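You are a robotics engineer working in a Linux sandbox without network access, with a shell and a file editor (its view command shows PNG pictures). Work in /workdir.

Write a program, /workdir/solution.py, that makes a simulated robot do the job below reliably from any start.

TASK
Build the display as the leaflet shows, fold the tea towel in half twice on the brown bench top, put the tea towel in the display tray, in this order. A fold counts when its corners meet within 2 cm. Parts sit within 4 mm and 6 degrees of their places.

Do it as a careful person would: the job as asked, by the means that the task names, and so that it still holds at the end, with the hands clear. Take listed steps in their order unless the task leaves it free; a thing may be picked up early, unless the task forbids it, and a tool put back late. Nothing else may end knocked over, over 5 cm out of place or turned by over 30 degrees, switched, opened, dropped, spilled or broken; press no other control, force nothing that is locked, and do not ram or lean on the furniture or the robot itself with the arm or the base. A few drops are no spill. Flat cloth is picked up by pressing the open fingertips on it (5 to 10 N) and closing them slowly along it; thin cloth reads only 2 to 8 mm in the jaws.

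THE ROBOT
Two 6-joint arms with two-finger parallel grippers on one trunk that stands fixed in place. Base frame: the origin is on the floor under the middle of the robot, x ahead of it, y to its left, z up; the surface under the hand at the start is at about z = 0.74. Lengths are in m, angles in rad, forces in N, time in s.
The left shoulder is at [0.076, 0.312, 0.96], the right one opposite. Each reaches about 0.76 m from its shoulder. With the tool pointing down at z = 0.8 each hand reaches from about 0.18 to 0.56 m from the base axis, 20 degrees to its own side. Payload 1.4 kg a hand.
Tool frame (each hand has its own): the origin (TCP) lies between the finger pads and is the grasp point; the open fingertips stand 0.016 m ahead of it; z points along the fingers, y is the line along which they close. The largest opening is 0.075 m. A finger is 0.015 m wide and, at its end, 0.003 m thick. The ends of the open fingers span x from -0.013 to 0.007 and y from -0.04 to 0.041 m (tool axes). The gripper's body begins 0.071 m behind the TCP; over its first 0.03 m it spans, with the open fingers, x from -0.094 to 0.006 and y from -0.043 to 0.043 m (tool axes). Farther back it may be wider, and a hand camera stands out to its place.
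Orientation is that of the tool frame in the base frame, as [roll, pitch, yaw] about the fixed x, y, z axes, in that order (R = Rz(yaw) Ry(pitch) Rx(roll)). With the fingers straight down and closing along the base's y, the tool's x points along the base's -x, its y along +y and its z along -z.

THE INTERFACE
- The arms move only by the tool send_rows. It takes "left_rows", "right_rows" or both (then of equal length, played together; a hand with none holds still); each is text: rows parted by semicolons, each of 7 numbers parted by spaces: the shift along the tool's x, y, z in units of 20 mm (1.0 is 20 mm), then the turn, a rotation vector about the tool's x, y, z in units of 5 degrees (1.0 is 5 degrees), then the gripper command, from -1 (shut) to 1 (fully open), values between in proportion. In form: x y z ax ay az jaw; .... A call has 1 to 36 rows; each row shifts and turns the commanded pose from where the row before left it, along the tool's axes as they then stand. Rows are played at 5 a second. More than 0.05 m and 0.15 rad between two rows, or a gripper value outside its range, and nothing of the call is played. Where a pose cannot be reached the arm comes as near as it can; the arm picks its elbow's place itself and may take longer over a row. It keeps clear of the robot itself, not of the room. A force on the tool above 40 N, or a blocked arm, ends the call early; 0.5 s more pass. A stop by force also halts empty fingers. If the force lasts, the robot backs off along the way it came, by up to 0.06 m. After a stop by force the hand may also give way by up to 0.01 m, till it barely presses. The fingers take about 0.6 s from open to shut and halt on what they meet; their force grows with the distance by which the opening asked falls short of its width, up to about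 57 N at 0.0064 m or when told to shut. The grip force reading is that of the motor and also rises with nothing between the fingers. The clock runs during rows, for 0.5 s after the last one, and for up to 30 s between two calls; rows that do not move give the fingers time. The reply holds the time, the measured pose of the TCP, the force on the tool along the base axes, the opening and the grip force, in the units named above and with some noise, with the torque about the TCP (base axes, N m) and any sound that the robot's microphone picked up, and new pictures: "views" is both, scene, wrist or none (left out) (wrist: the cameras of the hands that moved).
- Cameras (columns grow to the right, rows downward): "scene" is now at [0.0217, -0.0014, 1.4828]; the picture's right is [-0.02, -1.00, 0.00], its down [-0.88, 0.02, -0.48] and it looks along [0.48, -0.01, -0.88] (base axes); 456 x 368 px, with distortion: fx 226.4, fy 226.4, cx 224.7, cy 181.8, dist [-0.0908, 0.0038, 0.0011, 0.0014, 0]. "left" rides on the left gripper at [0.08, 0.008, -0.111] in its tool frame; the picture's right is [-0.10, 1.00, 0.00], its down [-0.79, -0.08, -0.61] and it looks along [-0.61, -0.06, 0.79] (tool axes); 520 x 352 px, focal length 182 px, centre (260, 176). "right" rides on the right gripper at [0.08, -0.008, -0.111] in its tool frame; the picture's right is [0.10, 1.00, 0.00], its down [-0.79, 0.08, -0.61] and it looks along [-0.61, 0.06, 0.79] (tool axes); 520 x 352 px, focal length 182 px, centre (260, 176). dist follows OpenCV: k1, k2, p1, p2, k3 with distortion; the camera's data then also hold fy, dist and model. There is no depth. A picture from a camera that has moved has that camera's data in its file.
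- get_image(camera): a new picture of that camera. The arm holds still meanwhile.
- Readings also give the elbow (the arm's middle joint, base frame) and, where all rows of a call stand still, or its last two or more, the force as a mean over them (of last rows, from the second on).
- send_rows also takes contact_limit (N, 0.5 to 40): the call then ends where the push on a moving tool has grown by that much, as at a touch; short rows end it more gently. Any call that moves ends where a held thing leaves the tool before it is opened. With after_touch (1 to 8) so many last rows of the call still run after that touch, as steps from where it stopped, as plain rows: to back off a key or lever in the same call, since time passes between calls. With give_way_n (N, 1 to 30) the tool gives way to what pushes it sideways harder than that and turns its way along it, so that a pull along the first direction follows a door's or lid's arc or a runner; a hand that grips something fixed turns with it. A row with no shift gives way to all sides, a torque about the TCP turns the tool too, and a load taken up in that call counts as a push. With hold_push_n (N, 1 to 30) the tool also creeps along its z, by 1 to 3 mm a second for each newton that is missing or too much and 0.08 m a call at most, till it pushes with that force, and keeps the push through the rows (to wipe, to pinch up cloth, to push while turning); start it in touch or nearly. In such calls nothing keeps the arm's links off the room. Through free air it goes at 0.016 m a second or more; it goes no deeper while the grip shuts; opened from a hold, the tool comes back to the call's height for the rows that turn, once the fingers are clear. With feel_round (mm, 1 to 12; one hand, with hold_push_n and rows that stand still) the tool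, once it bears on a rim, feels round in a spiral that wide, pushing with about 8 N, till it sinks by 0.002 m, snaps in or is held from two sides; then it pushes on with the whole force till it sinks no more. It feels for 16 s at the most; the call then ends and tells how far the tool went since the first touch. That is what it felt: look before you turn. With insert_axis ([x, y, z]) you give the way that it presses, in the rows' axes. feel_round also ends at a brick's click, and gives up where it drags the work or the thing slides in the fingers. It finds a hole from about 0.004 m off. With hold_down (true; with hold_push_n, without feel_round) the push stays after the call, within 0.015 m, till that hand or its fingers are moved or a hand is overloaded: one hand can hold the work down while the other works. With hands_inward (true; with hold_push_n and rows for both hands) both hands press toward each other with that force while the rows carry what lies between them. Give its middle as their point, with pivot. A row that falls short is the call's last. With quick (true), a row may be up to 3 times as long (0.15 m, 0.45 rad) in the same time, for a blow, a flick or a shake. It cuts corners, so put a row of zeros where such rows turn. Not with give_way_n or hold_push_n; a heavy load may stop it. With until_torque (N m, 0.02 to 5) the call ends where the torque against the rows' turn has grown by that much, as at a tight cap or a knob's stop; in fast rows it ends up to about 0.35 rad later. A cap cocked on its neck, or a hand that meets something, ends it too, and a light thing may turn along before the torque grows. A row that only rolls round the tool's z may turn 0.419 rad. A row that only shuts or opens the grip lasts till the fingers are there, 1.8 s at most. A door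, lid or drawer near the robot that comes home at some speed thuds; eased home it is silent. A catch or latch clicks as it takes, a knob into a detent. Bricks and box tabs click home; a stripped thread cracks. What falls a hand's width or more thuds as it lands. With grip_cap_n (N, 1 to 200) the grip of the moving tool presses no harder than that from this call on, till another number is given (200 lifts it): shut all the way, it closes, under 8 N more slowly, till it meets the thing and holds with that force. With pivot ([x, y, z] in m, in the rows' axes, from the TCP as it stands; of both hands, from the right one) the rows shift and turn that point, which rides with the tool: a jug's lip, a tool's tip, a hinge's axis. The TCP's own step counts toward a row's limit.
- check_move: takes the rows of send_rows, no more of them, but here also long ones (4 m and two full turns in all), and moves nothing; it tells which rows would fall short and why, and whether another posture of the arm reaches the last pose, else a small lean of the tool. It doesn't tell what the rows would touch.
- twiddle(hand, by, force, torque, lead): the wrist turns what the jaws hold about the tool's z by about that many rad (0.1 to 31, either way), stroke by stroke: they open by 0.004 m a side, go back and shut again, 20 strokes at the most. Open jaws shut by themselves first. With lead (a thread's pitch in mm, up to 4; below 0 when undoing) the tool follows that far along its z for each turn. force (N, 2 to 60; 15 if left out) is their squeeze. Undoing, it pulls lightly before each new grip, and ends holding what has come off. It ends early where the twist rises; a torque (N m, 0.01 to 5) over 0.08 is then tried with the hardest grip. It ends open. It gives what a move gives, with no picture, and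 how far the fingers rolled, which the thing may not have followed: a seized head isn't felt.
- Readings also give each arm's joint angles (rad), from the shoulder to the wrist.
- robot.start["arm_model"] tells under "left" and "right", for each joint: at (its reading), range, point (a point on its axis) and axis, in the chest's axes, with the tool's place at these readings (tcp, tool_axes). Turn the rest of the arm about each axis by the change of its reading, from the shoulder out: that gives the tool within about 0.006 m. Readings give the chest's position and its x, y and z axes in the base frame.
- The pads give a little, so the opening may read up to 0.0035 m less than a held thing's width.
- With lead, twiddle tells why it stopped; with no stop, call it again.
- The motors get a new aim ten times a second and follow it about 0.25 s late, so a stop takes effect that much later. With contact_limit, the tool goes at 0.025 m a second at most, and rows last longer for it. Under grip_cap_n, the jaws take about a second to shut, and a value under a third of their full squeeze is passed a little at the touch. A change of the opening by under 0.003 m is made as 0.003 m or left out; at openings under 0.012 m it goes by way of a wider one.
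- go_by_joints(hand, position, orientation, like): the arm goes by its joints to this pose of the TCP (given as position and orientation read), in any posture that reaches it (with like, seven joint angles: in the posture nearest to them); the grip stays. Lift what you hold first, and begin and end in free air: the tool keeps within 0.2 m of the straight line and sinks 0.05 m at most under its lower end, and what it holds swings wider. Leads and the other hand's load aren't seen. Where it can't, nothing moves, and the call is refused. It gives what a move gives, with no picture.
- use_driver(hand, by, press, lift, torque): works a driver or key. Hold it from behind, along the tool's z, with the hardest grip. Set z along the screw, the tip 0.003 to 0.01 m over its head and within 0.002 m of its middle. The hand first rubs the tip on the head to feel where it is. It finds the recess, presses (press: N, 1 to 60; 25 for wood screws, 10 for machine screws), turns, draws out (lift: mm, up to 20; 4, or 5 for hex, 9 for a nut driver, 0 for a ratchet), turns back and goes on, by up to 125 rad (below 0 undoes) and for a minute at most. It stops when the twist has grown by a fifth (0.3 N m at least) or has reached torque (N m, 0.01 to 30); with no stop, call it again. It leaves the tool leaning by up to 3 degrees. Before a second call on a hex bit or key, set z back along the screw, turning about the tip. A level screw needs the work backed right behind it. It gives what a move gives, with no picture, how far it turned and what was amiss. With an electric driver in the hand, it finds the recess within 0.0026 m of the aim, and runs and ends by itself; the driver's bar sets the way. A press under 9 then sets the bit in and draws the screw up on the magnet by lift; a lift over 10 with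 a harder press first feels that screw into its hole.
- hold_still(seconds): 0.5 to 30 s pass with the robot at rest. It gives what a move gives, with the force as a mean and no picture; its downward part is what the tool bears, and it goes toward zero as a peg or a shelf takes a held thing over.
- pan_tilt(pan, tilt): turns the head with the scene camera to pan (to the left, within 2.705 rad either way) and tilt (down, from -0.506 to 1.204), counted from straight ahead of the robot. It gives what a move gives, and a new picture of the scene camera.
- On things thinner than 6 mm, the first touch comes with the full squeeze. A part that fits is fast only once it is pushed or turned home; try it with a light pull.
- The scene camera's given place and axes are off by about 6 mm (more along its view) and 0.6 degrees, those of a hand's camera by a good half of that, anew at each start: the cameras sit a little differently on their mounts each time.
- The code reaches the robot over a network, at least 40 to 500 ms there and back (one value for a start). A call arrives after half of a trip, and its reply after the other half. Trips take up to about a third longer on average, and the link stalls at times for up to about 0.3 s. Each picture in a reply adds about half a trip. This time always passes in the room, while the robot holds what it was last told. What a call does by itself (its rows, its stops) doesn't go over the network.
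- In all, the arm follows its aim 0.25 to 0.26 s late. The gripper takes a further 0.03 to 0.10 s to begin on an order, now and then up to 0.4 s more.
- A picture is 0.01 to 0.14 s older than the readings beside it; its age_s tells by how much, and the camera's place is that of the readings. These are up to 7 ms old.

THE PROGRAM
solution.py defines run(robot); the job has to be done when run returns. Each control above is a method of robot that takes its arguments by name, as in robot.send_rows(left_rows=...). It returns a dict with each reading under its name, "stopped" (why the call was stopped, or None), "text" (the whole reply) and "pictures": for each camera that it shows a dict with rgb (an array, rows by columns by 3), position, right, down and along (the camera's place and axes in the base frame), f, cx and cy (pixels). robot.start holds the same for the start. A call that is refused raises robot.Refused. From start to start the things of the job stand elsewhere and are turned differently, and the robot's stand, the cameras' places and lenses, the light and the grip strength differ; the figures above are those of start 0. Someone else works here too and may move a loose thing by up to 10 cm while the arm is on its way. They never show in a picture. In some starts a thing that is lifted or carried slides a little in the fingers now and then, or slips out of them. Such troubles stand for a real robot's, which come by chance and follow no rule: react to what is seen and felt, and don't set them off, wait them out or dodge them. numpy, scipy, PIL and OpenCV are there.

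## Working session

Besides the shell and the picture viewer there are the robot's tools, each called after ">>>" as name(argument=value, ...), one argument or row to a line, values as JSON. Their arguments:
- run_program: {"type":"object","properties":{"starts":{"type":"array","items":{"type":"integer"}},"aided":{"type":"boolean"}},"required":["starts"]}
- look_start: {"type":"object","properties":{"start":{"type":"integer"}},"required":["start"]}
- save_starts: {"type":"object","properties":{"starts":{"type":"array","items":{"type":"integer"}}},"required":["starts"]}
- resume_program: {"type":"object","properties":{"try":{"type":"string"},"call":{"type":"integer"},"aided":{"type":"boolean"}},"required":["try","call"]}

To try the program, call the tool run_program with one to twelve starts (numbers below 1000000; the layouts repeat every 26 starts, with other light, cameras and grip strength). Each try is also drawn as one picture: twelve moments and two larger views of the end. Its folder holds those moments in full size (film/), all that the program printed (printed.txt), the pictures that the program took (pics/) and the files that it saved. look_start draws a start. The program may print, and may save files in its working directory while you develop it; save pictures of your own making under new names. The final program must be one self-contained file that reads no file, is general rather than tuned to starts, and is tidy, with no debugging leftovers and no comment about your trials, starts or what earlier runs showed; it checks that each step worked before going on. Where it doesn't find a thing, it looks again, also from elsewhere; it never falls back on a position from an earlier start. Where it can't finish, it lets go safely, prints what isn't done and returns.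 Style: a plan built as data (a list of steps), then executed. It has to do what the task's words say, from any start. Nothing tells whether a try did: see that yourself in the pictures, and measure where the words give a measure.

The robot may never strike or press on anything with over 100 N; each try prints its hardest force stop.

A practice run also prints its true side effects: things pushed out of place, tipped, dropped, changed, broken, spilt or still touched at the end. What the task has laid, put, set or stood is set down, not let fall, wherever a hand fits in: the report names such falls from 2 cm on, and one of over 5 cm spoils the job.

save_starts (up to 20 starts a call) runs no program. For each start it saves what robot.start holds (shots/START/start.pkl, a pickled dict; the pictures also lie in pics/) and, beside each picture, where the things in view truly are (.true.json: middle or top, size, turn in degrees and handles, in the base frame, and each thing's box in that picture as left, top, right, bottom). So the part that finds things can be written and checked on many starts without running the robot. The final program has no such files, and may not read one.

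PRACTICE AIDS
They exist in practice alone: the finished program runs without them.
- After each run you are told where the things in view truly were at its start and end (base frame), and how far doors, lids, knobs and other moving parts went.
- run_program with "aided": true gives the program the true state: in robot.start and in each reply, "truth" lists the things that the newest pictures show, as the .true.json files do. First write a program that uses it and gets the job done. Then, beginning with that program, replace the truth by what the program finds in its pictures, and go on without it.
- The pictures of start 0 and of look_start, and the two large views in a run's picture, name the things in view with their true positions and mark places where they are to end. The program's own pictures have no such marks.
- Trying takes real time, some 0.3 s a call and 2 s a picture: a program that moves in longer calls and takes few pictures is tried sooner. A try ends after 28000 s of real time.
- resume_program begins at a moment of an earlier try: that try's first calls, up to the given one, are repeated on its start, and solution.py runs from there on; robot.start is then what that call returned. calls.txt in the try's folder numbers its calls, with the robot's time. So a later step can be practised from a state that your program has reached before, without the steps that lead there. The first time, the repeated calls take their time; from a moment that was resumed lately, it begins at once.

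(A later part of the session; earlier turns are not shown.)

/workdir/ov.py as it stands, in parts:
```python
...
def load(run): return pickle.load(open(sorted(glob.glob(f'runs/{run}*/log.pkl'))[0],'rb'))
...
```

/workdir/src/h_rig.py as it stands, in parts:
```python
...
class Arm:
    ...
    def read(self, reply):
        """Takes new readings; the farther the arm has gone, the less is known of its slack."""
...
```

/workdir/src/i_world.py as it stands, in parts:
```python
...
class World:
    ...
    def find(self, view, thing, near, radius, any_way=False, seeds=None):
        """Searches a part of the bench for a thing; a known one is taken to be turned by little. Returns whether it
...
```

```bash
cd /workdir; python3 - <<'E'
from lib import *
import ov
L=ov.load('064_start356')
print(L[0].keys())
for e in L:
    if e['n'] in (173,193,209,228,245): 
        print(e['n'],e['cam'],{k:(v if not hasattr(v,'shape') or v.size<20 else v.shape) for k,v in e.items() if k not in('notes','things','rgb','extra')})
        print(np.round(e['things']['tray'],3)); print(np.round(e['things']['first post'],3))
E
sed -n 1,40p src/c_solid.py; grep -n "PALM\|def hand_solids" -A3 src/c_solid.py | head -70; python3 - <<'E'
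import re
t=open('/workdir/runs/064_start356/texts.txt').read()
print(len(t)); i=t.find('\n194'); print(t[i:i+6000])
E
RAW=1 python3 ov.py 064_start356 2 5 192:140,140,360,280 208:140,140,360,280 190 227:140,140,360,280
```

```text
dict_keys(['n', 'cam', 'rgb', 'T', 'f', 'centre', 'dist', 'truth', 'notes', 'towel', 'things', 'tools', 'extra'])
173 right {'n': 173, 'cam': 'right', 'T': array([[-0.929,  0.285,  0.236,  0.39 ],
       [ 0.216,  0.935, -0.28 , -0.345],
       [-0.3  , -0.209, -0.931,  0.964],
       [ 0.   ,  0.   ,  0.   ,  1.   ]]), 'f': array([182.1, 182.1]), 'centre': array([259.5, 175.5]), 'dist': array([0., 0., 0., 0., 0.]), 'truth': [{'name': 'display tray', 'centre': [0.372, -0.545, 0.754], 'size': [0.235, 0.324, 0.028], 'yaw': -1.0, 'tilt': 0, 'foot_top_z': [0.74, 0.768]}, {'name': 'sign post', 'centre': [0.422, -0.388, 0.833], 'size': [0.012, 0.012, 0.11], 'yaw': -97.0, 'tilt': 24, 'foot_top_z': [0.78, 0.886]}, {'name': 'dark green sign', 'centre': [0.395, 0.237, 0.765], 'size': [0.17, 0.02, 0.05], 'yaw': 15.0, 'tilt': 0, 'foot_top_z': [0.74, 0.79]}, {'name': 'cream label block', 'centre': [0.375, -0.395, 0.777], 'size': [0.07, 0.012, 0.046], 'yaw': 179.0, 'tilt': 0, 'foot_top_z': [0.754, 0.8]}, {'name': 'little woven hoop', 'centre': [0.542, 0.195, 0.788], 'size': [0.062, 0.012, 0.088], 'yaw': -83.0, 'tilt': 0, 'foot_top_z': [0.744, 0.832]}, {'name': 'tea towel', 'centre': [0.445, -0.09, 0.741], 'corners': [[0.279, -0.323, 0.741], [0.596, -0.327, 0.745], [0.604, 0.135, 0.741], [0.287, 0.138, 0.741]], 'top_z': 0.745, 'own_corners': [[0.279, -0.323, 0.741], [0.596, -0.327, 0.745], [0.604, 0.135, 0.741], [0.287, 0.138, 0.741]], 'lies_open': 1.0}, {'name': 'brown bench top', 'top': [0.63, -0.1, 0.74], 'size': [1.34, 0.78], 'yaw': -90.0}, {'name': 'display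 tray', 'top': [0.372, -0.557, 0.745], 'size': [0.223, 0.288], 'yaw': -1.0}], 'towel': array([[ 0.603, -0.316,  0.74 ],
       [ 0.61 ,  0.142,  0.74 ],
       [ 0.28 , -0.311,  0.74 ],
       [ 0.287,  0.147,  0.74 ]]), 'tools': {'left': (array([[-0.204,  0.885,  0.418,  0.318],
       [ 0.396,  0.465, -0.792, -0.183],
       [-0.895,  0.004, -0.446,  0.872],
       [ 0.   ,  0.   ,  0.   ,  1.   ]]), 0.0749), 'right': (array([[-0.455, -0.89 ,  0.008,  0.417],
       [-0.545,  0.272, -0.793, -0.383],
       [ 0.704, -0.365, -0.609,  0.839],
       [ 0.   ,  0.   ,  0.   ,  1.   ]]), 0.0108)}}
[[ 1.     0.019  0.001  0.367]
 [-0.019  1.    -0.002 -0.544]
 [-0.001  0.002  1.     0.74 ]
 [ 0.     0.     0.     1.   ]]
[[ 0.888  0.251 -0.385  0.439]
 [-0.278  0.96  -0.015 -0.388]
 [ 0.366  0.121  0.923  0.783]
 [ 0.     0.     0.     1.   ]]
193 right {'n': 193, 'cam': 'right', 'T': array([[-0.962,  0.034,  0.272,  0.374],
       [-0.058,  0.944, -0.324, -0.339],
       [-0.268, -0.327, -0.906,  0.965],
       [ 0.   ,  0.   ,  0.   ,  1.   ]]), 'f': array([182.1, 182.1]), 'centre': array([259.5, 175.5]), 'dist': array([0., 0., 0., 0., 0.]), 'truth': [{'name': 'display tray', 'centre': [0.372, -0.545, 0.754], 'size': [0.235, 0.324, 0.028], 'yaw': -1.0, 'tilt': 0, 'foot_top_z': [0.74, 0.768]}, {'name': 'sign post', 'centre': [0.412, -0.39, 0.838], 'size': [0.012, 0.012, 0.11], 'yaw': -79.0, 'tilt': 21, 'foot_top_z': [0.785, 0.892]}, {'name': 'sign post', 'centre': [0.534, 0.26, 0.799], 'size': [0.012, 0.012, 0.11], 'yaw': -173.0, 'tilt': 0, 'foot_top_z': [0.744, 0.854]}, {'name': 'cream label block', 'centre': [0.375, -0.395, 0.777], 'size': [0.07, 0.012, 0.046], 'yaw': 179.0, 'tilt': 0, 'foot_top_z': [0.754, 0.8]}, {'name': 'little woven hoop', 'centre': [0.542, 0.195, 0.788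], 'size': [0.062, 0.012, 0.088], 'yaw': -83.0, 'tilt': 0, 'foot_top_z': [0.744, 0.832]}, {'name': 'tea towel', 'centre': [0.445, -0.09, 0.741], 'corners': [[0.279, -0.323, 0.741], [0.596, -0.327, 0.745], [0.604, 0.135, 0.741], [0.287, 0.138, 0.741]], 'top_z': 0.745, 'own_corners': [[0.279, -0.323, 0.741], [0.596, -0.327, 0.745], [0.604, 0.135, 0.741], [0.287, 0.138, 0.741]], 'lies_open': 1.0}, {'name': 'brown bench top', 'top': [0.63, -0.1, 0.74], 'size': [1.34, 0.78], 'yaw': -90.0}, {'name': 'display tray', 'top': [0.372, -0.557, 0.745], 'size': [0.223, 0.288], 'yaw': -1.0}], 'towel': array([[ 0.603, -0.316,  0.74 ],
       [ 0.61 ,  0.142,  0.74 ],
       [ 0.28 , -0.311,  0.74 ],
       [ 0.287,  0.147,  0.74 ]]), 'tools': {'left': (array([[-0.226,  0.887,  0.403,  0.294],
       [ 0.426,  0.462, -0.778, -0.139],
       [-0.876, -0.004, -0.482,  0.862],
       [ 0.   ,  0.   ,  0.   ,  1.   ]]), 0.0749), 'right': (array([[-0.283, -0.94 ,  0.19 ,  0.406],
       [-0.552, -0.003, -0.834, -0.384],
       [ 0.785, -0.341, -0.518,  0.843],
       [ 0.   ,  0.   ,  0.   ,  1.   ]]), 0.0108)}}
[[ 1.     0.017  0.001  0.366]
 [-0.017  1.    -0.002 -0.543]
 [-0.001  0.002  1.     0.74 ]
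 [ 0.     0.     0.     1.   ]]
[[ 0.945  0.022 -0.327  0.425]
 [-0.005  0.999  0.05  -0.396]
 [ 0.327 -0.046  0.944  0.788]
 [ 0.     0.     0.     1.   ]]
209 right {'n': 209, 'cam': 'right', 'T': array([[-0.92 , -0.159, -0.358,  0.494],
       [-0.061,  0.961, -0.27 , -0.346],
       [ 0.387, -0.226, -0.894,  0.956],
       [ 0.   ,  0.   ,  0.   ,  1.   ]]), 'f': array([182.1, 182.1]), 'centre': array([259.5, 175.5]), 'dist': array([0., 0., 0., 0., 0.]), 'truth': [{'name': 'display tray', 'centre': [0.372, -0.545, 0.754], 'size': [0.235, 0.324, 0.028], 'yaw': -1.0, 'tilt': 0, 'foot_top_z': [0.74, 0.768]}, {'name': 'sign post', 'centre': [0.446, -0.39, 0.834], 'size': [0.012, 0.012, 0.11], 'yaw': -82.0, 'tilt': 19, 'foot_top_z': [0.779, 0.889]}, {'name': 'sign post', 'centre': [0.534, 0.26, 0.799], 'size': [0.012, 0.012, 0.11], 'yaw': -173.0, 'tilt': 0, 'foot_top_z': [0.744, 0.854]}, {'name': 'dark green sign', 'centre': [0.395, 0.237, 0.765], 'size': [0.17, 0.02, 0.05], 'yaw': 15.0, 'tilt': 0, 'foot_top_z': [0.74, 0.79]}, {'name': 'cream label block', 'centre': [0.375, -0.395, 0.777], 'size': [0.07, 0.012, 0.046], 'yaw': 179.0, 'tilt': 0, 'foot_top_z': [0.754, 0.8]}, {'name': 'little woven hoop', 'centre': [0.542, 0.195, 0.788], 'size': [0.062, 0.012, 0.088], 'yaw': -83.0, 'tilt': 0, 'foot_top_z': [0.744, 0.832]}, {'name': 'tea towel', 'centre': [0.445, -0.09, 0.741], 'corners': [[0.279, -0.323, 0.741], [0.596, -0.327, 0.745], [0.604, 0.135, 0.741], [0.287, 0.138, 0.741]], 'top_z': 0.745, 'own_corners': [[0.279, -0.323, 0.741], [0.596, -0.327, 0.745], [0.604, 0.135, 0.741], [0.287, 0.138, 0.741]], 'lies_open': 1.0}, {'name': 'brown bench top', 'top': [0.63, -0.1, 0.74], 'size': [1.34, 0.78], 'yaw': -90.0}, {'name': 'display tray', 'top': [0.372, -0.557, 0.745], 'size':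 [0.223, 0.288], 'yaw': -1.0}], 'towel': array([[ 0.603, -0.316,  0.74 ],
       [ 0.61 ,  0.142,  0.74 ],
       [ 0.28 , -0.311,  0.74 ],
       [ 0.287,  0.147,  0.74 ]]), 'tools': {'left': (array([[-0.211,  0.883,  0.42 ,  0.314],
       [ 0.402,  0.47 , -0.786, -0.18 ],
       [-0.891,  0.003, -0.454,  0.868],
       [ 0.   ,  0.   ,  0.   ,  1.   ]]), 0.0749), 'right': (array([[ 0.256, -0.948, -0.191,  0.443],
       [-0.598, -0.   , -0.801, -0.384],
       [ 0.759,  0.319, -0.567,  0.839],
       [ 0.   ,  0.   ,  0.   ,  1.   ]]), 0.0108)}}
[[ 1.     0.018  0.001  0.367]
 [-0.018  1.    -0.003 -0.543]
 [-0.001  0.003  1.     0.74 ]
 [ 0.     0.     0.     1.   ]]
[[ 0.948  0.054  0.315  0.424]
 [-0.024  0.995 -0.099 -0.385]
 [-0.319  0.086  0.944  0.782]
 [ 0.     0.     0.     1.   ]]
228 right {'n': 228, 'cam': 'right', 'T': array([[-0.909, -0.211, -0.36 ,  0.491],
       [-0.071,  0.928, -0.366, -0.336],
       [ 0.412, -0.307, -0.858,  0.953],
       [ 0.   ,  0.   ,  0.   ,  1.   ]]), 'f': array([182.1, 182.1]), 'centre': array([259.5, 175.5]), 'dist': array([0., 0., 0., 0., 0.]), 'truth': [{'name': 'display tray', 'centre': [0.372, -0.545, 0.754], 'size': [0.235, 0.324, 0.028], 'yaw': -1.0, 'tilt': 0, 'foot_top_z': [0.74, 0.768]}, {'name': 'sign post', 'centre': [0.444, -0.394, 0.837], 'size': [0.012, 0.012, 0.11], 'yaw': -79.0, 'tilt': 19, 'foot_top_z': [0.782, 0.891]}, {'name': 'sign post', 'centre': [0.534, 0.26, 0.799], 'size': [0.012, 0.012, 0.11], 'yaw': -173.0, 'tilt': 0, 'foot_top_z': [0.744, 0.854]}, {'name': 'cream label block', 'centre': [0.375, -0.395, 0.777], 'size': [0.07, 0.012, 0.046], 'yaw': 179.0, 'tilt': 0, 'foot_top_z': [0.754, 0.8]}, {'name': 'little woven hoop', 'centre': [0.542, 0.195, 0.788], 'size': [0.062, 0.012, 0.088], 'yaw': -83.0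, 'tilt': 0, 'foot_top_z': [0.744, 0.832]}, {'name': 'tea towel', 'centre': [0.445, -0.09, 0.741], 'corners': [[0.279, -0.323, 0.741], [0.596, -0.327, 0.745], [0.604, 0.135, 0.741], [0.287, 0.138, 0.741]], 'top_z': 0.745, 'own_corners': [[0.279, -0.323, 0.741], [0.596, -0.327, 0.745], [0.604, 0.135, 0.741], [0.287, 0.138, 0.741]], 'lies_open': 1.0}, {'name': 'brown bench top', 'top': [0.63, -0.1, 0.74], 'size': [1.34, 0.78], 'yaw': -90.0}, {'name': 'display tray', 'top': [0.372, -0.557, 0.745], 'size': [0.223, 0.288], 'yaw': -1.0}], 'towel': array([[ 0.603, -0.316,  0.74 ],
       [ 0.61 ,  0.142,  0.74 ],
       [ 0.28 , -0.311,  0.74 ],
       [ 0.287,  0.147,  0.74 ]]), 'tools': {'left': (array([[-0.196,  0.886,  0.421,  0.3  ],
       [ 0.381,  0.465, -0.799, -0.152],
       [-0.903,  0.004, -0.429,  0.886],
       [ 0.   ,  0.   ,  0.   ,  1.   ]]), 0.0749), 'right': (array([[ 0.3  , -0.94 , -0.161,  0.44 ],
       [-0.515, -0.017, -0.857, -0.387],
       [ 0.803,  0.34 , -0.489,  0.84 ],
       [ 0.   ,  0.   ,  0.   ,  1.   ]]), 0.0108)}}
[[ 1.     0.017  0.002  0.366]
 [-0.017  1.    -0.003 -0.543]
 [-0.002  0.003  1.     0.74 ]
 [ 0.     0.     0.     1.   ]]
[[ 0.942  0.024  0.335  0.421]
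 [-0.017  1.    -0.022 -0.392]
 [-0.336  0.015  0.942  0.785]
 [ 0.     0.     0.     1.   ]]
245 right {'n': 245, 'cam': 'right', 'T': array([[-0.904, -0.234, -0.358,  0.491],
       [-0.08 ,  0.915, -0.396, -0.329],
       [ 0.421, -0.329, -0.845,  0.951],
       [ 0.   ,  0.   ,  0.   ,  1.   ]]), 'f': array([182.1, 182.1]), 'centre': array([259.5, 175.5]), 'dist': array([0., 0., 0., 0., 0.]), 'truth': [{'name': 'display tray', 'centre': [0.372, -0.545, 0.754], 'size': [0.235, 0.324, 0.028], 'yaw': -1.0, 'tilt': 0, 'foot_top_z': [0.74, 0.768]}, {'name': 'sign post', 'centre': [0.444, -0.391, 0.837], 'size': [0.012, 0.012, 0.11], 'yaw': -78.0, 'tilt': 20, 'foot_top_z': [0.782, 0.891]}, {'name': 'sign post', 'centre': [0.534, 0.26, 0.799], 'size': [0.012, 0.012, 0.11], 'yaw': -173.0, 'tilt': 0, 'foot_top_z': [0.744, 0.854]}, {'name': 'dark green sign', 'centre': [0.395, 0.237, 0.765], 'size': [0.17, 0.02, 0.05], 'yaw': 15.0, 'tilt': 0, 'foot_top_z': [0.74, 0.79]}, {'name': 'cream label block', 'centre': [0.375, -0.395, 0.777], 'size': [0.07, 0.012, 0.046], 'yaw': 179.0, 'tilt': 0, 'foot_top_z': [0.754, 0.8]}, {'name': 'little woven hoop', 'centre': [0.542, 0.195, 0.788], 'size': [0.062, 0.012, 0.088], 'yaw': -83.0, 'tilt': 0, 'foot_top_z': [0.744, 0.832]}, {'name': 'tea towel', 'centre': [0.445, -0.09, 0.741], 'corners': [[0.279, -0.323, 0.741], [0.596, -0.327, 0.745], [0.604, 0.135, 0.741], [0.287, 0.138, 0.741]], 'top_z': 0.745, 'own_corners': [[0.279, -0.323, 0.741], [0.596, -0.327, 0.745], [0.604, 0.135, 0.741], [0.287, 0.138, 0.741]], 'lies_open': 1.0}, {'name': 'brown bench top', 'top': [0.63, -0.1, 0.74], 'size': [1.34, 0.78], 'yaw': -90.0}, {'name': 'display tray', 'top': [0.372, -0.557, 0.745], 'size': [0.223, 0.288], 'yaw': -1.0}], 'towel': array([[ 0.603, -0.316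,  0.74 ],
       [ 0.61 ,  0.142,  0.74 ],
       [ 0.28 , -0.311,  0.74 ],
       [ 0.287,  0.147,  0.74 ]]), 'tools': {'left': (array([[-0.204,  0.884,  0.421,  0.297],
       [ 0.389,  0.468, -0.794, -0.147],
       [-0.899,  0.002, -0.439,  0.884],
       [ 0.   ,  0.   ,  0.   ,  1.   ]]), 0.0749), 'right': (array([[ 0.317, -0.937, -0.146,  0.44 ],
       [-0.488, -0.029, -0.873, -0.384],
       [ 0.813,  0.348, -0.466,  0.84 ],
       [ 0.   ,  0.   ,  0.   ,  1.   ]]), 0.0108)}}
[[ 1.     0.018  0.002  0.366]
 [-0.018  1.    -0.003 -0.543]
 [-0.002  0.003  1.     0.74 ]
 [ 0.     0.     0.     1.   ]]
[[ 0.94  -0.005  0.341  0.421]
 [ 0.     1.     0.015 -0.391]
 [-0.341 -0.014  0.94   0.786]
 [ 0.     0.     0.     1.   ]]


class Solid:
    """A convex body, given by its corners."""

    def __init__(self, corners):
        self.corners = np.asarray(corners, float)
        hull = ConvexHull(self.corners)
        self.planes = np.unique(hull.equations.round(6) + 0.0, axis=0)
        self.edges = [self.corners[np.delete(face, k)] for i, face in enumerate(hull.simplices)
                      for k, j in enumerate(hull.neighbors[i])
                      if j > i and hull.equations[i, :3] @ hull.equations[j, :3] < 0.999]
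        self.skin = np.vstack([np.linspace(a, b, 2 + min(30, int(np.linalg.norm(b - a) / 0.008)))
                               for a, b in self.edges])
        self.middle = (self.corners.min(0) + self.corners.max(0)) / 2
        self.radius = np.linalg.norm(self.corners - self.middle, axis=1).max()

    def distance(self, P):
        return (P @ self.planes[:, :3].T + self.planes[:, 3]).max(-1)

    def hides(self, eye, P, grow):
        """Which points lie in or behind this body, grown a little, as seen from the eye."""
        start = self.planes[:, :3] @ eye + self.planes[:, 3] - grow
        slope = (P - eye) @ self.planes[:, :3].T
        cut = -start / np.where(np.abs(slope) < 1e-12, 1e-12, slope)
        enter = np.where(slope < 0, cut, 0).max(1)
        leave = np.where(slope >= 0, cut, 1).min(1)
        return np.maximum(enter, 0) < np.minimum(leave, 1)


def slabs(*layers):
    """The hull of rectangles, each given as (x0, x1, y0, y1, z)."""
    return Solid([[x, y, z] for x0, x1, y0, y1, z in layers for x in (x0, x1) for y in (y0, y1)])


def box(x, y, z0, z1):
    return slabs((-x / 2, x / 2, -y / 2, y / 2, z0), (-x / 2, x / 2, -y / 2, y / 2, z1))


def frame_along(a, b):
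90:PALM = [slabs((-0.092, 0.002, -0.042, 0.042, -0.061), (-0.088, -0.004, -0.042, 0.042, -0.088)),
91-        slabs((-0.095, -0.060, -0.016, 0.016, -0.090), (-0.095, -0.060, -0.016, 0.016, -0.112)),
92-        rod([-0.044, 0, -0.088], [-0.044, 0, -0.200], 0.032, 10)]
93-LENS = {side: [rod([0.075, -0.008 * s, -0.105], [0.093, -0.008 * s, -0.128], 0.017, 6),
--
104:def hand_solids(side, T, width):
105:    return fingers(T, width) + placed(PALM + LENS[side], T)
106-
107-
108-def link_solids(side, q):
171526

194 send_rows time_s: 373.4 | left_contact_force: [1.2, -2.9, -0.8] | left_gripper_width: 0.0749 | right_contact_force: [-3.0, -0.4, 0.9] | right_gripper_width: 0.0108 | right joints allow a turn about the tool's z of: [3.316, -0.873]
195 send_rows time_s: 374.9 | left_contact_force: [0.9, -4.4, -2.1] | left_gripper_width: 0.0749 | right_contact_force: [0.1, -1.0, 5.2] | right_gripper_width: 0.0108 | right joints allow a turn about the tool's z of: [3.316, -0.873]
196 send_rows time_s: 376.3 | left_contact_force: [2.1, -2.4, -1.0] | left_gripper_width: 0.0749 | right_contact_force: [3.1, 3.7, 5.7] | right_gripper_width: 0.0108 | right joints allow a turn about the tool's z of: [3.491, -0.873]
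197 send_rows time_s: 377.8 | left_contact_force: [2.2, -3.0, -1.6] | left_gripper_width: 0.0749 | right_contact_force: [-1.4, -0.3, 5.9] | right_gripper_width: 0.0108 | right joints allow a turn about the tool's z of: [3.316, -0.873]
198 send_rows time_s: 380.9 | left_contact_force: [1.1, -2.1, -1.3] | left_gripper_width: 0.0749 | right_contact_force: [-2.0, -1.0, 5.6] | right_gripper_width: 0.0108 | right joints allow a turn about the tool's z of: [3.491, -0.698]
199 send_rows time_s: 382.3 | left_contact_force: [1.7, -2.4, -1.6] | left_gripper_width: 0.0749 | right_contact_force: [-0.3, -2.0, 6.9] | right_gripper_width: 0.0108 | right joints allow a turn about the tool's z of: [3.316, -0.873]
200 send_rows time_s: 384.4 | left_contact_force: [1.8, -2.6, -1.5] | left_gripper_width: 0.0749 | right_contact_force: [-0.4, -0.5, -2.3] | right_gripper_width: 0.0108 | right joints allow a turn about the tool's z of: [3.316, -0.698]
201 get_image taken
202 send_rows time_s: 392.5 | left_contact_force: [2.6, 2.1, 1.4] | left_gripper_width: 0.0749 | right_contact_force: [-0.1, -0.9, -1.4] | right_gripper_width: 0.0108 | left joints allow a turn about the tool's z of: [1.745, -2.269]
203 send_rows time_s: 398.5 | left_contact_force: [2.1, 1.2, 1.6] | left_gripper_width: 0.0749 | right_contact_force: [-0.3, 0.5, 1.3] | right_gripper_width: 0.0108 | right joints allow a turn about the tool's z of: [3.491, -0.698]
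204 get_image taken
205 get_image taken
206 get_image taken
207 send_rows time_s: 408.2 | left_contact_force: [-1.1, 3.9, 1.6] | left_gripper_width: 0.0749 | right_contact_force: [0.3, 0.6, 0.7] | right_gripper_width: 0.0108 | left joints allow a turn about the tool's z of: [1.92, -2.094]
208 get_image taken
209 get_image taken
210 send_rows time_s: 411.5 | left_contact_force: [-0.9, 3.5, 1.1] | left_gripper_width: 0.0749 | right_contact_force: [-3.8, -1.6, 1.3] | right_gripper_width: 0.0108 | right joints allow a turn about the tool's z of: [3.491, -0.698]
211 send_rows time_s: 412.6 | left_contact_force: [-1.3, 2.7, 0.2] | left_gripper_width: 0.0749 | right_contact_force: [2.9, 1.2, -1.7] | right_gripper_width: 0.0108 | right joints allow a turn about the tool's z of: [3.491, -0.698]
212 send_rows time_s: 413.6 | left_contact_force: [-0.5, 3.3, 1.5] | left_gripper_width: 0.0749 | right_contact_force: [3.3, 2.5, -2.2] | right_gripper_width: 0.0108 | right joints allow a turn about the tool's z of: [3.491, -0.698]
213 send_rows time_s: 415.1 | left_contact_force: [-1.0, 2.2, 1.4] | left_gripper_width: 0.0749 | right_contact_force: [-1.9, -0.9, 2.7] | right_gripper_width: 0.0108 | right joints allow a turn about the tool's z of: [3.491, -0.698]
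214 send_rows time_s: 416.5 | left_contact_force: [-1.6, 3.2, 0.9] | left_gripper_width: 0.0749 | right_contact_force: [-1.8, 0.5, 0.3] | right_gripper_width: 0.0108 | right joints allow a turn about the tool's z of: [3.491, -0.698]
215 send_rows time_s: 418.0 | left_contact_force: [-0.4, 3.5, 1.4] | left_gripper_width: 0.0749 | right_contact_force: [-1.3, -1.9, 4.6] | right_gripper_width: 0.0108 | right joints allow a turn about the tool's z of: [3.491, -0.698]
216 send_rows time_s: 421.1 | left_contact_force: [-0.8, 2.4, 1.2] | left_gripper_width: 0.0749 | right_contact_force: [2.1, 2.3, 1.7] | right_gripper_width: 0.0108 | right joints allow a turn about the tool's z of: [3.316, -0.873]
217 send_rows time_s: 422.5 | left_contact_force: [-0.8, 3.0, 0.6] | left_gripper_width: 0.0749 | right_contact_force: [-3.2, 0.2, 8.0] | right_gripper_width: 0.0108 | right joints allow a turn about the tool's z of: [3.316, -0.873]
218 send_rows time_s: 424.0 | left_contact_force: [-0.9, 3.0, 0.7] | left_gripper_width: 0.0749 | right_contact_force: [0.5, 0.8, 7.1] | right_gripper_width: 0.0108 | right joints allow a turn about the tool's z of: [3.316, -0.873]
219 send_rows time_s: 426.2 | left_contact_force: [-0.4, 1.8, 1.6] | left_gripper_width: 0.0749 | right_contact_force: [2.2, 1.8, -1.6] | right_gripper_width: 0.0108 | right joints allow a turn about the tool's z of: [3.316, -0.873]
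220 get_image taken
221 send_rows time_s: 434.7 | left_contact_force: [1.5, 1.8, 1.2] | left_gripper_width: 0.0749 | right_contact_force: [2.3, 1.7, -2.1] | right_gripper_width: 0.0108 | left joints allow a turn about the tool's z of: [1.745, -2.269]
222 send_rows time_s: 440.5 | left_contact_force: [1.2, 1.3, 0.7] | left_gripper_width: 0.0749 | right_contact_force: [-0.7, 0.3, 0.8] | right_gripper_width: 0.0108 | right joints allow a turn about the tool's z of: [3.491, -0.698]
223 get_image taken
224 get_image taken
225 get_image taken
226 send_rows time_s: 450.0 | left_contact_force: [0.4, -0.7, 1.2] | left_gripper_width: 0.0749 | right_contact_force: [-1.1, 0.1, 0.5] | right_gripper_width: 0.0108 | left joints allow a turn about the tool's z of: [1.92, -2.094]
227 get_image taken
228 get_image taken
229 send_rows time_s: 453.2 | left_contact_force: [0.6, 0.6, 1.6] | left_gripper_width: 0.0749 | right_contact_force: [-4.0, -1.2, 1.4] | right_gripper_width: 0.0108 | right joints allow a turn about the tool's z of: [3.491, -0.698]
230 send_rows time_s: 454.6 | left_contact_force: [0.7, -0.4, 1.8] | left_gripper_width: 0.0749 | right_contact_force: [-3.1, -1.3, 3.7] | right_gripper_width: 0.0
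```

```bash
cd /workdir; cat src/o_towel.py
```

```text
TIPS = np.array([0, 0, 0.017])
TILTS = (0, -0.2, 0.15, -0.4, 0.3, 0.45, 0.58, 0.68, 0.75)
TOWEL = (0.461, 0.317)
TRAY_MIDDLE, TRAY_FLOOR, TRAY_GAP, NEAREST_TRAY = -0.015, 0.005, 0.03, 0.268
DRAG_FORCE, SHUT_PACE, RELEASE_WIDTH = 5.0, 0.006, 0.024
# For the first and the second fold: how far the hands lean (rad) at the end of the laying, and during it.
FOLD_LEANS = (((0.3, 0.6),), ((0.85, 1.1), (0.6, 0.85), (0.6, 0.6), (0.3, 0.6)))
SWEEPS = (0.125, 0.095, 0.065)


def touch_pose(along, heading, tilt):
    """A tool pose with the fingertips on the y axis of a frame on the bench."""
    return pose([0, along, 0.001 + 0.005 * abs(np.sin(tilt))], tool_axes(heading, tilt)) @ pose(-TIPS)


def footprint(T, size, height=0.01):
    return [(box(*size, 0, height), T)]


def shutting(opening):
    return [*np.arange(opening - SHUT_PACE, 0.012, -SHUT_PACE), 0.0, 0.0]


def strip_shifts(before, after, closed):
    """How far along x the cloth has moved between two strips, outside either finger, as the jaws closed so far."""
    inward, shifts = np.arange(-8, closed / 0.0005 + 1, dtype=int), []
    for span, steps in ((np.arange(70, 145), inward), (np.arange(256, 331), -inward)):
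        misses = [np.nanvar(after[:, span] - before[:, span - k]) for k in steps]
        shifts.append(steps[np.nanargmin(misses)] * 0.0005)
    return np.array(shifts)


def carry_legs(start, goal, lift, landing, lean):
    """A gripped line's way, leg by leg: up from the start, through the landing's (x, y, z, lean), down to the goal."""
    stops = [(start, 0.008), (shifted(start, UP * 0.03), 0.014), (start @ pose(UP * lift, ry(landing[0][3])), 0.02),
             *((goal @ pose(stop[:3], ry(stop[3])), 0.012) for stop in landing),
             (goal @ pose(UP * (0.004 + 0.02 * abs(lean)), ry(lean)), 0)]
    return [line(A, B, stride, 0.08) for (A, stride), (B, _) in zip(stops, stops[1:])]


class Span:
    """A line across the towel, at whose ends the hands work. Its frame has y along the line and x toward the robot.
    For either end of y, `insets` tells how far inside the towel the fingertips stand."""

    opening, heading, loose, head, toes = 0.0, np.pi / 2, 0, 0.0, np.zeros(1)

    def __init__(self, T, width, inset):
        self.T, self.width, self.insets = T, width, dict.fromkeys((1, -1), inset)

    @property
    def ends(self):
        """For each end, how far out the fingertips go and how they are best tilted."""
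        return {end: (self.width / 2 - inset - 0.004, 0.45 * (end == self.loose)) for end, inset in self.insets.items()}

    def hand(self, S, G, width):
        """The pose of a hand that works at G, with the line at S."""
        return S @ G

    def hands(self, touches, width=0.0):
        return {side: self.hand(self.T, G, width) for side, G in touches.items()}


class Crease(Span):
    """The line along which the towel is to be folded. The first one lies a little askew, so that the lower ply keeps
    a margin beyond the upper one. That margin, at the loose end on the right, lets the second pinch catch both."""

    opening, pull, parting = 0.052, 0.002, OPENING
    toes = np.array([-0.5, 0.5]) * opening

    def __init__(self, towel, stripes, doubled):
        turn = min((rz(0), rz(np.pi)), key=lambda turn: (towel.T[:3, :3] @ turn)[0, 0])
        self.depth, self.stripes, self.loose, self.slack = TOWEL[doubled] / 2, stripes @ turn[:2, :2], doubled, 0.0
        super().__init__(towel.T @ pose(R=turn) @ pose([self.depth - towel.size[0] / 2, 0, 0]), towel.size[1], 0.014)
        self.least_grip = dict.fromkeys(SIDE, 0.0015)
        if doubled:
            self.insets = {1: 0.012, -1: 0.02}
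            self.force, self.tension, self.skew, self.shift = (11.0, 8.0), 0.0, 0.038, 0.0
        else:
            self.force, self.tension, self.skew, self.shift = (8.0, 8.0), 0.008, -0.016, 0.0007

    def hand(self, S, G, width):
        """Only the hand at the loose end leans far."""
        return S @ pose(R=ry(min(0, 0.6 + np.arcsin(S[2, 0])) * (G[1, 3] * self.loose < 0))) @ G

    def align(self, world, sights):
        """Moves onto the towel's middle line, along which a stripe has its edge. A sight is a view and a y."""
        seen = [(y, world.stripe(view, self.T @ pose([0, y, 0]))) for view, y in sights]
        ys, marks = np.array([pair for pair in seen if pair[1] is not None]).reshape(-1, 2).T
        if len(ys) > 1:
            marks = np.unwrap(marks - self.stripes[0] * STRIPE / 2 - self.skew * ys - self.shift, period=CHECK)
            marks -= CHECK * round(marks.mean() / CHECK)
            slope, shift = np.polyfit(ys, marks, 1)
            self.T, self.slack = self.T @ pose([shift, 0, 0], rz(-slope)), -shift


class Fold:
    """Lifting the towel by a crease and laying it down behind a goal. Its ends sweep over the bench as they land."""

    def __init__(self, crease, goal, lean, swing, sweep):
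        self.crease, self.goal, self.lean, self.swing, self.sweep = crease, goal, lean, swing, sweep
        self.slant = 0.13 * crease.loose

    @property
    def ground(self):
        """The part of the bench that the cloth passes over as it is laid."""
        length = self.crease.depth + self.sweep - 0.02
        middle = (0.01 - length / 2) * np.array([1, self.slant, 0])
        return footprint(self.goal @ pose(middle, rz(self.slant)), (length, self.crease.width), 0.15)

    @property
    def result(self):
        depth = self.crease.depth
        return Outline(self.goal @ pose([-depth / 2, 0, 0], rz(-np.pi / 2)), (self.crease.width, depth))

    def legs(self):
        tail = self.crease.depth - self.crease.opening / 2
        lift, back = tail + 0.04, -tail - self.sweep
        way = [(back, lift), (back, tail + 0.018), (0.025 - tail, tail - 0.015), (-0.03, 0.05)]
        landing = [(x, x * self.slant, z, self.swing) for x, z in way]
        return carry_legs(self.crease.T, self.goal, lift, landing, self.lean)


class Stow(Span):
    """Lifting both ends of the folded towel's last crease just over the tray's far wall, and drawing it in. `head` is
    how much cloth lies on the robot's side of the fingers."""

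    heading, head, force, pull, lift = np.pi, 0.018, 10.0, 0.007, 0.062
    opening = parting = 0.048

    def __init__(self, towel, tray, lean, misses):
        self.lean, self.ahead = lean, towel.size[1] / 2 - self.head
        super().__init__(towel.T @ pose([0, self.ahead, 0], rz(np.pi / 2)), towel.size[0], 0.038)
        self.insets[1] += 0.004 * min(misses, 2)
        self.least_grip = {"left": 0.0015, "right": 0.0015 if misses else 0.0023}
        self.goal = tray @ pose([self.ahead - 0.004, TRAY_MIDDLE, TRAY_FLOOR])
        self.result = Outline(self.goal @ pose([-self.ahead, 0, 0], rz(-np.pi / 2)), towel.size)

    def hand(self, S, G, width):
        """The inner finger holds the plies down while the outer one pushes their ends up against it."""
        tips, end = apply(G, TIPS), np.sign(G[1, 3])
        roll = np.arcsin(0.001 / max(width, 0.0067))
        return S @ pose(tips, rx(-end * roll)) @ pose(Y_AXIS * end * width / 2 - tips) @ G

    def align(self, world, sights):
        """Moves to where the towel's near side is seen. A sight is a view and a y."""
        edges = [world.cloth_edge(view, self.T @ pose([0, y, 0.002], rz(-np.pi / 2)), 0.03, self.head)
                 for view, y in sights]
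        if min(map(len, edges)) > 4:
            marks = [np.median(apply(inv(self.T), edge)[:, 0]) - self.head for edge in edges]
            slope, shift = np.polyfit([y for _, y in sights], marks, 1)
            self.T = self.T @ pose([shift, 0, 0], rz(-slope))

    def legs(self):
        wall, over = -0.116 - self.ahead, self.lift - TRAY_FLOOR
        landing = [(wall, 0, over, 0.3 * self.lean), (wall + 0.04, 0, over, 0.4 * self.lean),
                   (-0.02, 0, 0.022, self.lean)]
        return carry_legs(self.T, self.goal, self.lift, landing, self.lean)


class Folder(Builder):
    """Folds the towel by lifting it along its middle and laying it down to one side."""

    folds, stow_misses, smooth, cloth_held = 0, 0, False, False

    def view_towel(self):
        for side in SIDE:
            self.park(side)
        view = self.world.picture("scene")
        if not self.world.find_towel(view):
            raise Trouble("the towel is not to be seen")
        if not self.folds:
            self.world.read_stripes(view)
        return view

    def hand_clear(self, side, T, width):
        """Whether a hand that works on the towel keeps off the other things."""
        return (self.fits(side, T, self.others(self.world.tray) + BEAM, 0.012, 0, width=width)
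                and self.fits(side, T, self.world.tray.solids + BENCH, 0.003, 0, width=width / 3))

    def hand_choices(self, side, span, end, frames, headings):
        """The ways in which a hand can work at one end of a span, each with its merit and the poses that it takes."""
        arm, (out, best) = self.arm[side], span.ends[end]
        for heading, tilt in product(headings, [tilt for tilt in TILTS if not best or abs(tilt - best) < 0.16]):
            G = touch_pose(end * out, -end * heading, tilt)
            first, last = span.hand(frames[0], G, span.opening), span.hand(frames[-1], G, span.opening / 2)
            poses = [shifted(first, UP * 0.05), drawn_back(last, 0.05), first] + [span.hand(S, G, 0.0) for S in frames]
            if (all(clearance(hand_solids(side, T, 0.0), BEAM, 0.012) >= 0.012 * self.care for T in poses[:-7:-1])
                    and all(arm.ease(T) > 0.08 * self.care for T in poses)):
                yield min(0.3, *map(arm.ease, poses)) - (0.4 + 2 * best) * abs(tilt - best), G, poses

    def touches(self, span, frames, headings=None):
        """Where on a span the hands best work, so that they can follow it through these frames; or None."""
        way, choices = np.sign(frames[0][1, 1] + frames[-1][1, 1]), {}
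        widths = [span.opening] * 3 + [span.opening / 3] * len(frames)
        for side, s in SIDE.items():
            choices[side] = list(self.hand_choices(side, span, -s * way, frames, headings or [span.heading]))
            if not choices[side]:
                return None

        @cache
        def clear(side, k):
            return all(self.hand_clear(side, T, w) for T, w in zip(choices[side][k][2], widths))

        pairs = product(*map(enumerate, choices.values()))
        for (i, left), (j, right) in sorted(pairs, key=lambda pair: -pair[0][1][0] - pair[1][1][0]):
            arms = ([arm.solids(arm.solve(T), w) for arm, T in zip(self.arm.values(), pair)]
                    for *pair, w in zip(left[2], right[2], widths))
            apart = all(clearance(*pair) > 0.012 + 0.008 * self.care for pair in arms)
            if apart and clear("left", i) and clear("right", j):
                return {"left": left[1], "right": right[1]}
        return None

    def plan_carry(self, span, legs):
        return self.touches(span, [span.T] + [S for leg in legs for S in leg[::-3][::-1]])

    def best_of(self, options, what):
        """The first of the options, in order of cost, for which a way is found."""
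        options = sorted(options, key=lambda option: option[0])
        for self.care in (1.0, 0.4):
            for _, plan, *arguments in options:
                found = plan(*arguments)
                if found:
                    return (*arguments, found)
        raise Trouble(f"no way to {what}")

    def hover(self, span, touches):
        self.rig.set_jaws(dict.fromkeys(SIDE, span.opening))
        for side, T in span.hands(touches, span.opening).items():
            self.go(side, shifted(T, UP * 0.05))
        if self.world.towel_moved(self.world.picture("scene")):
            raise Trouble("the towel is not where it was")

    def edge_miss(self, view, span, G, height=0.002):
        """How far along a span the fingertips at G have to go to stand rightly inside the towel's edge."""
        end = np.sign(G[1, 3])
        frame = span.T @ pose([-span.head, 0, height], rz(np.pi * (end < 0)))
        out, inset = end * apply(G, FINGERTIP * (1, 0, 1))[1], span.insets[end]
        x, y, _ = apply(inv(frame), self.world.cloth_edge(view, frame, 0.055, out + inset)).T
        if len(x) < 10:
            return 0.0
        edge = np.polyval(np.polyfit(x, y, 2), (span.toes + span.head) * end).min()
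        stripe = self.world.stripe(view, frame @ pose([0, edge - 0.025, -0.002], rz(-np.pi / 2)), CHECK / 2)
        if end == span.loose and stripe is not None:
            margin = 0.025 + stripe - STRIPE / 2
            inset = max(0.003, margin - 0.004)
        return end * max(edge - inset - out, -0.03)

    def aim(self, span, touches, align=True):
        """Moves a span onto what the hands' cameras show of the towel, and the hands to its ends."""
        views = {side: self.world.picture(side) for side in SIDE}
        if align:
            span.align(self.world, [(views[side], apply(G, TIPS)[1] * 0.85) for side, G in touches.items()])
        for side, G in touches.items():
            touches[side] = shifted(G, Y_AXIS * self.edge_miss(views[side], span, G))

    def find_margin(self, crease, touches):
        """Presses the fingertips on the towel, and sets those at its loose end anew till they stand on the margin."""
        for _ in range(3):
            self.bear_down({side: [T] * 3 for side, T in crease.hands(touches).items()}, crease.force)
            G = inv(crease.T) @ self.arm["right"].tool
            miss = self.edge_miss(self.world.picture("right"), crease, G, apply(G, FINGERTIP * (1, 0, 1))[2] - 0.001)
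            if abs(miss) < 0.0025:
                return
            self.rig.follow({"right": [shifted(crease.T @ touches["right"], UP * z) for z in (0.004, 0.012)]},
                            free=False)
            touches["right"] = shifted(touches["right"], Y_AXIS * miss)
            self.come_down({"right": crease.T @ touches["right"]})

    def come_down(self, poses):
        above = {side: shifted(T, UP * 0.015) for side, T in poses.items()}
        self.rig.follow({side: line(self.arm[side].tool, T, 0.012) for side, T in above.items()})
        self.rig.settle(above, 0.001, 3)
        self.rig.follow({side: [shifted(T, UP * z) for z in (0.01, 0.006, 0.003)] for side, T in poses.items()},
                        free=False)

    def bear_down(self, paths, force, ramp=3, **options):
        """Moves the hands through poses while their fingertips press down; the force grows over `ramp` poses."""
        push = dict(zip(SIDE, np.ones(2) * force))
        aims = {side: [self.arm[side].pressing(T, apply(T, TIPS), -UP * push[side] * min(1, (k + 1) / ramp))
                       for k, T in enumerate(poses)] for side, poses in paths.items()}
        return self.rig.track(aims, free=False, **options)

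    def shut_to(self, span, touches, width):
        """Narrows the jaws while the fingertips bear on the towel."""
        paths = {side: [T] * 2 for side, T in span.hands(touches, width).items()}
        for _ in range(3):
            if self.bear_down(paths, span.force, 1, jaws=dict.fromkeys(SIDE, [jaw_for(width)])):
                return

    def lift_off(self, **options):
        self.rig.follow({side: line(arm.tool, drawn_back(arm.tool, 0.06), 0.01) for side, arm in self.arm.items()},
                        free=False, **options)

    def strip(self, side, crease):
        """What a hand's camera shows of the cloth along the line of its fingertips."""
        tips = apply(inv(crease.T) @ self.arm[side].tool, FINGERTIP * (1, 0, 1))
        T = crease.T @ pose([*tips[:2], 0.002], rx(np.pi * (tips[1] > 0)))
        return self.world.cloth_strip(self.world.picture(side), T)

    def pinch(self, crease, touches):
        """Presses the open fingertips on the towel and shuts them step by step. A hand rolls toward a finger that
        slips."""
        self.bear_down({side: [T] * 4 for side, T in crease.hands(touches).items()}, crease.force)
        strips, rolls = {side: self.strip(side, crease) for side in SIDE}, np.zeros(2)
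        for width in shutting(crease.opening):
            self.shut_to(crease, {side: pose(Y_AXIS * crease.tension * np.sign(G[1, 3]), ry(roll)) @ G
                                  for (side, G), roll in zip(touches.items(), rolls)}, width)
            if width > 0.033:
                shifts = [strip_shifts(strip, self.strip(side, crease), crease.opening - width)
                          for side, strip in strips.items()]
                rolls = np.clip(10 * np.sum(shifts, 1), -0.07, 0.07)

    def gather(self, stow, touches):
        """Shuts the jaws step by step on both ends of the folded towel, keeping the inner fingers in their places."""
        self.bear_down({side: [T] * 4 for side, T in stow.hands(touches, stow.opening).items()}, stow.force)
        ends = np.sign([G[1, 3] for G in touches.values()])

        def drift():
            misses = [inv(stow.T) @ arm.tool - stow.hand(pose(), touches[side], arm.width)
                      for side, arm in self.arm.items()]
            return ends * [apply(miss, TIPS)[1] for miss in misses]

        start, leads = drift(), np.zeros(2)
        for width in shutting(stow.opening):
            self.shut_to(stow, {side: shifted(G, Y_AXIS * lead)
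                                for (side, G), lead in zip(touches.items(), leads * ends)}, width)
            leads = np.clip(leads - 0.8 * (drift() - start + 0.001), -0.02, 0.01)

    def caught(self, span):
        """Whether both hands hold enough cloth. If not, they let go of it again."""
        self.smooth = False
        self.cloth_held = all(self.arm[side].width >= least for side, least in span.least_grip.items())
        if not self.cloth_held:
            self.rig.set_jaws(dict.fromkeys(SIDE, span.opening), 6)
            self.lift_off()
        return self.cloth_held

    def carry(self, span, touches, legs):
        """Takes the pinched towel along its legs, a little taut, lets go of it and draws the hands back."""
        grips = {side: shifted(G, Y_AXIS * span.pull * np.sign(G[1, 3])) for side, G in touches.items()}
        for leg in legs:
            self.rig.follow({side: [span.hand(S, G, 0.0) for S in leg] for side, G in grips.items()}, free=False)
        widths = RELEASE_WIDTH * np.array([0.25, 0.5, 0.75, 1, 1, 1])
        self.rig.follow({side: [span.hand(legs[-1][-1], G, width) for width in widths] for side, G in grips.items()},
                        jaws=dict.fromkeys(SIDE, list(map(jaw_for, widths))), free=False)
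        self.cloth_held = False
        self.lift_off(jaws=dict.fromkeys(SIDE, np.linspace(jaw_for(RELEASE_WIDTH), jaw_for(span.parting), 8)))

    def find_crease(self):
        """The crease of the towel as it lies. A pleat makes the flat towel look short, so that its middle is taken to
        be where the hands have left it."""
        left_at, view = self.world.towel, self.view_towel()
        towel = self.world.towel
        x, y, _ = apply(inv(left_at.T), towel.middle)
        if not self.folds and abs(x) < 0.06 and abs(y) < 0.03 and towel.middle[0] < left_at.middle[0] - 0.01:
            towel.T = shifted(towel.T, -x * left_at.T[:3, 0])
        crease = Crease(towel, self.world.stripes, self.folds)
        crease.align(self.world, [(view, y) for y in np.linspace(-1, 1, 5) * (crease.width / 2 - 0.035)])
        return crease

    def plan_fold(self, fold):
        return clearance(fold.ground, self.others()) >= 0.02 * self.care and self.plan_carry(fold.crease, fold.legs())

    def fold_options(self, crease):
        near, farther = max(0.27, self.world.front + 0.03), np.arange(6 if self.folds else 3) * 0.03
        for dx, y, yaw, (lean, swing), sweep in product(farther, (0, -0.04, 0.04, -0.08, 0.08), (0, -0.25, 0.25),
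                                                        FOLD_LEANS[self.folds], SWEEPS):
            cost = dx + 2 * abs(y) + 0.5 * abs(yaw) - (lean + swing) / 2 - 6 * sweep
            yield cost, self.plan_fold, Fold(crease, pose([near + dx, y, BENCH_Z], rz(np.pi + yaw)), lean, swing, sweep)

    def fold(self):
        """Doubles the towel across the side that points more nearly away from the robot."""
        crease = self.find_crease()
        for _ in range(3):
            if not self.smooth or crease.slack > 0.0045:
                self.smooth_towel(crease)
                crease = self.find_crease()
        self.best_of([(0, self.touches, crease, [crease.T])], "pinch the towel")
        fold, touches = self.best_of(self.fold_options(crease), "fold the towel")
        self.hover(crease, touches)
        self.aim(crease, touches)
        self.come_down(crease.hands(touches))
        if crease.loose:
            self.find_margin(crease, touches)
        self.pinch(crease, touches)
        if not self.caught(crease):
            raise Trouble("the fingers have not caught the towel")
        self.carry(crease, touches, fold.legs())
        self.world.towel, self.folds, self.smooth = fold.result, self.folds + 1, True
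        self.world.stripes = crease.stripes @ rz(-np.pi / 2)[:2, :2]

    def check_fold(self):
        self.view_towel()
        size = np.array([TOWEL[2 - self.folds] / self.folds, TOWEL[self.folds - 1] / 2])
        if np.abs(self.world.towel.size - size).max() > 0.04:
            raise Trouble("the towel's halves do not lie on each other")

    def plan_turn(self, goal, spot):
        towel, across = self.world.towel, pose(R=rz(heading_of(spot) - np.pi / 2))
        outlines = [thing.corners for thing in self.world.things if thing.known and not thing.parent]
        path = slide_path(towel.T, goal, Outline(pose(), towel.size).corners, outlines, 0.015 * self.care)
        if any(T[0, 3] - abs(T[0, :2] @ spot) <= self.world.front + 0.02 for T in path):
            return None
        span, frames = Span(towel.T @ across, 2 * np.hypot(*spot), -0.004), [T @ across for T in path]
        touches = self.touches(span, frames[:1] + frames[::-4][::-1], list(np.radians(np.arange(0, 360, 45))))
        return touches and (span, touches, frames, Outline(path[-1], towel.size))

    def turn_towel(self, spot, way=None):
        """Slides the towel round under fingertips at a spot and the opposite one, till its long side points this way
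        (degrees). The blue end of the flat towel goes to the near side, so that the light one comes to lie on top."""
        self.view_towel()
        towel, front = self.world.towel, self.world.front
        options, (a, b) = [], spot
        way = 180 * (self.world.stripes[0] > 0) if way is None else way
        xs = max(0.33, front + towel.size[0] / 2 - 0.08) + np.arange(6) * 0.025
        for yaw, x, y, less in product((-18, 0, 18), xs, np.arange(-2, 3) * 0.04, (0, 0.025)):
            goal = pose([x, y, BENCH_Z], rz(np.radians(way + yaw)))
            overhang = max(0, front - Outline(goal, towel.size).corners[:, 0].min())
            half = blend(towel.T, goal, 0.5)
            spot = max(((a - less, b), (less - a, b)), key=lambda spot: abs(half[1, :2] @ spot))
            cost = 2 * overhang + np.dot(gap(towel.T, goal), (0.5, 0.05)) + 0.001 * abs(yaw) + 2 * abs(y)
            options.append((cost + 4 * max(0, x - 0.43) + 3 * less, self.plan_turn, goal, spot))
        self.slide_towel(*self.best_of(options, "turn the towel")[-1])

    def slide_towel(self, span, touches, path, result):
        self.hover(span, touches)
        self.draw_along(path, touches)
        self.world.towel = result

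    def draw_along(self, path, touches):
        """Draws the cloth along under the fingertips."""
        self.come_down({side: path[0] @ G for side, G in touches.items()})
        frames = path[:1] * 2 + path + path[-1:]
        self.bear_down({side: [T @ G for T in frames] for side, G in touches.items()}, DRAG_FORCE)
        self.lift_off()

    def plan_smoothing(self, crease, start, length):
        span = Span(crease.T @ pose([start, 0, 0]), crease.width, 0.015 if self.folds else 0.007)
        last, front = span.T @ pose([length, 0, 0]), self.world.front
        if (apply(crease.T, [crease.depth + length, 0, 0])[0] <= front - 0.1
                or any(apply(last, [0, end * out, 0])[0] <= front + 0.015 for end, (out, _) in span.ends.items())):
            return None
        touches = self.touches(span, [span.T, last])
        return touches and (span, touches)

    def smooth_towel(self, crease):
        """Draws the towel along by both its sides, so that these lie taut where they are to be pinched."""
        towel = self.world.towel
        options = [(-length - 0.1 * way, self.plan_smoothing, crease, way * 0.06, way * length)
                   for way in (1, -1) for length in (0.04, 0.024)]
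        *_, length, (span, touches) = self.best_of(options, "smooth the towel")
        self.hover(span, touches)
        self.aim(span, touches, False)
        self.draw_along([span.T @ pose([x, 0, 0]) for x in np.linspace(0, length, 7)], touches)
        self.world.towel, self.smooth = Outline(shifted(towel.T, span.T[:3, 0] * length), towel.size), True

    def stow_options(self):
        return [(-lean, self.plan_stow, Stow(self.world.towel, self.world.tray.T, lean, self.stow_misses))
                for lean in (-0.2, -0.35, -0.5, -0.65)]

    def plan_stow(self, stow):
        return self.plan_carry(stow, stow.legs())

    def tray_before(self, towel):
        """The tray's pose with its far wall along the folded towel's crease, and the display at the right."""
        reach = towel.size[1] / 2 + TRAY.corners[:, 0].max()
        between = np.clip(towel.middle[0] - reach - NEAREST_TRAY, 0.015, TRAY_GAP)
        return towel.T @ pose(R=rz(np.pi / 2)) @ pose([reach + between, -TRAY_MIDDLE, 0])

    def plan_room(self, goal):
        """The slide of the folded towel to a place from which it could be stowed, or None."""
        world = self.world
        before = world.tray.local, world.towel
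        world.towel = Outline(goal, world.towel.size)
        world.tray.local = self.tray_before(world.towel)
        standing = [s for thing in (world.leaflet, world.block) for s in thing.solids]
        found = (clearance(world.tray.solids + footprint(goal, world.towel.size), standing) > 0.015 * self.care
                 and any(plan(stow) for _, plan, stow in self.stow_options()))
        world.tray.local, world.towel = before
        return found and self.plan_turn(goal, (0.075, 0.01))

    def push_towel_back(self):
        """Slides the folded towel away from the robot, to make room for the tray in front of it."""
        self.view_towel()
        front, behind = self.world.front, TRAY.corners[:, 0].max() + TRAY_GAP + self.world.towel.size[1] / 2
        options = [(abs(x - max(0.33, front + 0.11)) + abs(y) / 2, self.plan_room,
                    pose([x + behind, y, BENCH_Z], rz(np.pi / 2)))
                   for x, y in product(np.arange(0.245, 0.38, 0.012), (0, -0.04, 0.04, 0.08)) if x > front + 0.04]
        self.slide_towel(*self.best_of(options, "make room for the tray")[-1])

    def set_tray_aside(self):
        x, y = max(0.36, self.world.front + 0.18), self.world.towel.corners[:, 1].min() - 0.27
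        self.move_tray(pose([x, y, BENCH_Z], rz(-np.pi / 2)))

    def fetch_tray(self):
        self.view_towel()
        self.move_tray(self.tray_before(self.world.towel))

    def stow_towel(self):
        """Takes the folded towel by the ends of its crease and draws it over the tray's wall."""
        world = self.world
        self.view_towel()
        self.locate(world.tray)
        stow, touches = self.best_of(self.stow_options(), "lay the towel in the tray")
        self.hover(stow, touches)
        self.aim(stow, touches)
        self.come_down(stow.hands(touches, stow.opening))
        self.gather(stow, touches)
        if not self.caught(stow):
            self.stow_misses += 1
            raise Trouble("the fingers have not caught all plies")
        self.carry(stow, touches, stow.legs())
        for side in SIDE:
            self.park(side)
        view, behind = world.picture("scene"), Outline(stow.goal @ pose([-0.215, 0, 0]), (0.05, 0.3))
        if world.blue_share(view, stow.result) < 0.2 or world.blue_share(view, behind) > 0.1:
            raise Trouble("the towel has not come to lie in the tray")
        world.towel = None

    def clear_tray(self):
        """Slides the tray off the robot's beam, if the display has come near to that."""
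        world = self.world
        self.locate(world.tray)
        if clearance(world.sign.solids, BEAM) < 0.012:
            self.move_tray(shifted(world.tray.T, X_AXIS * 0.05))
```

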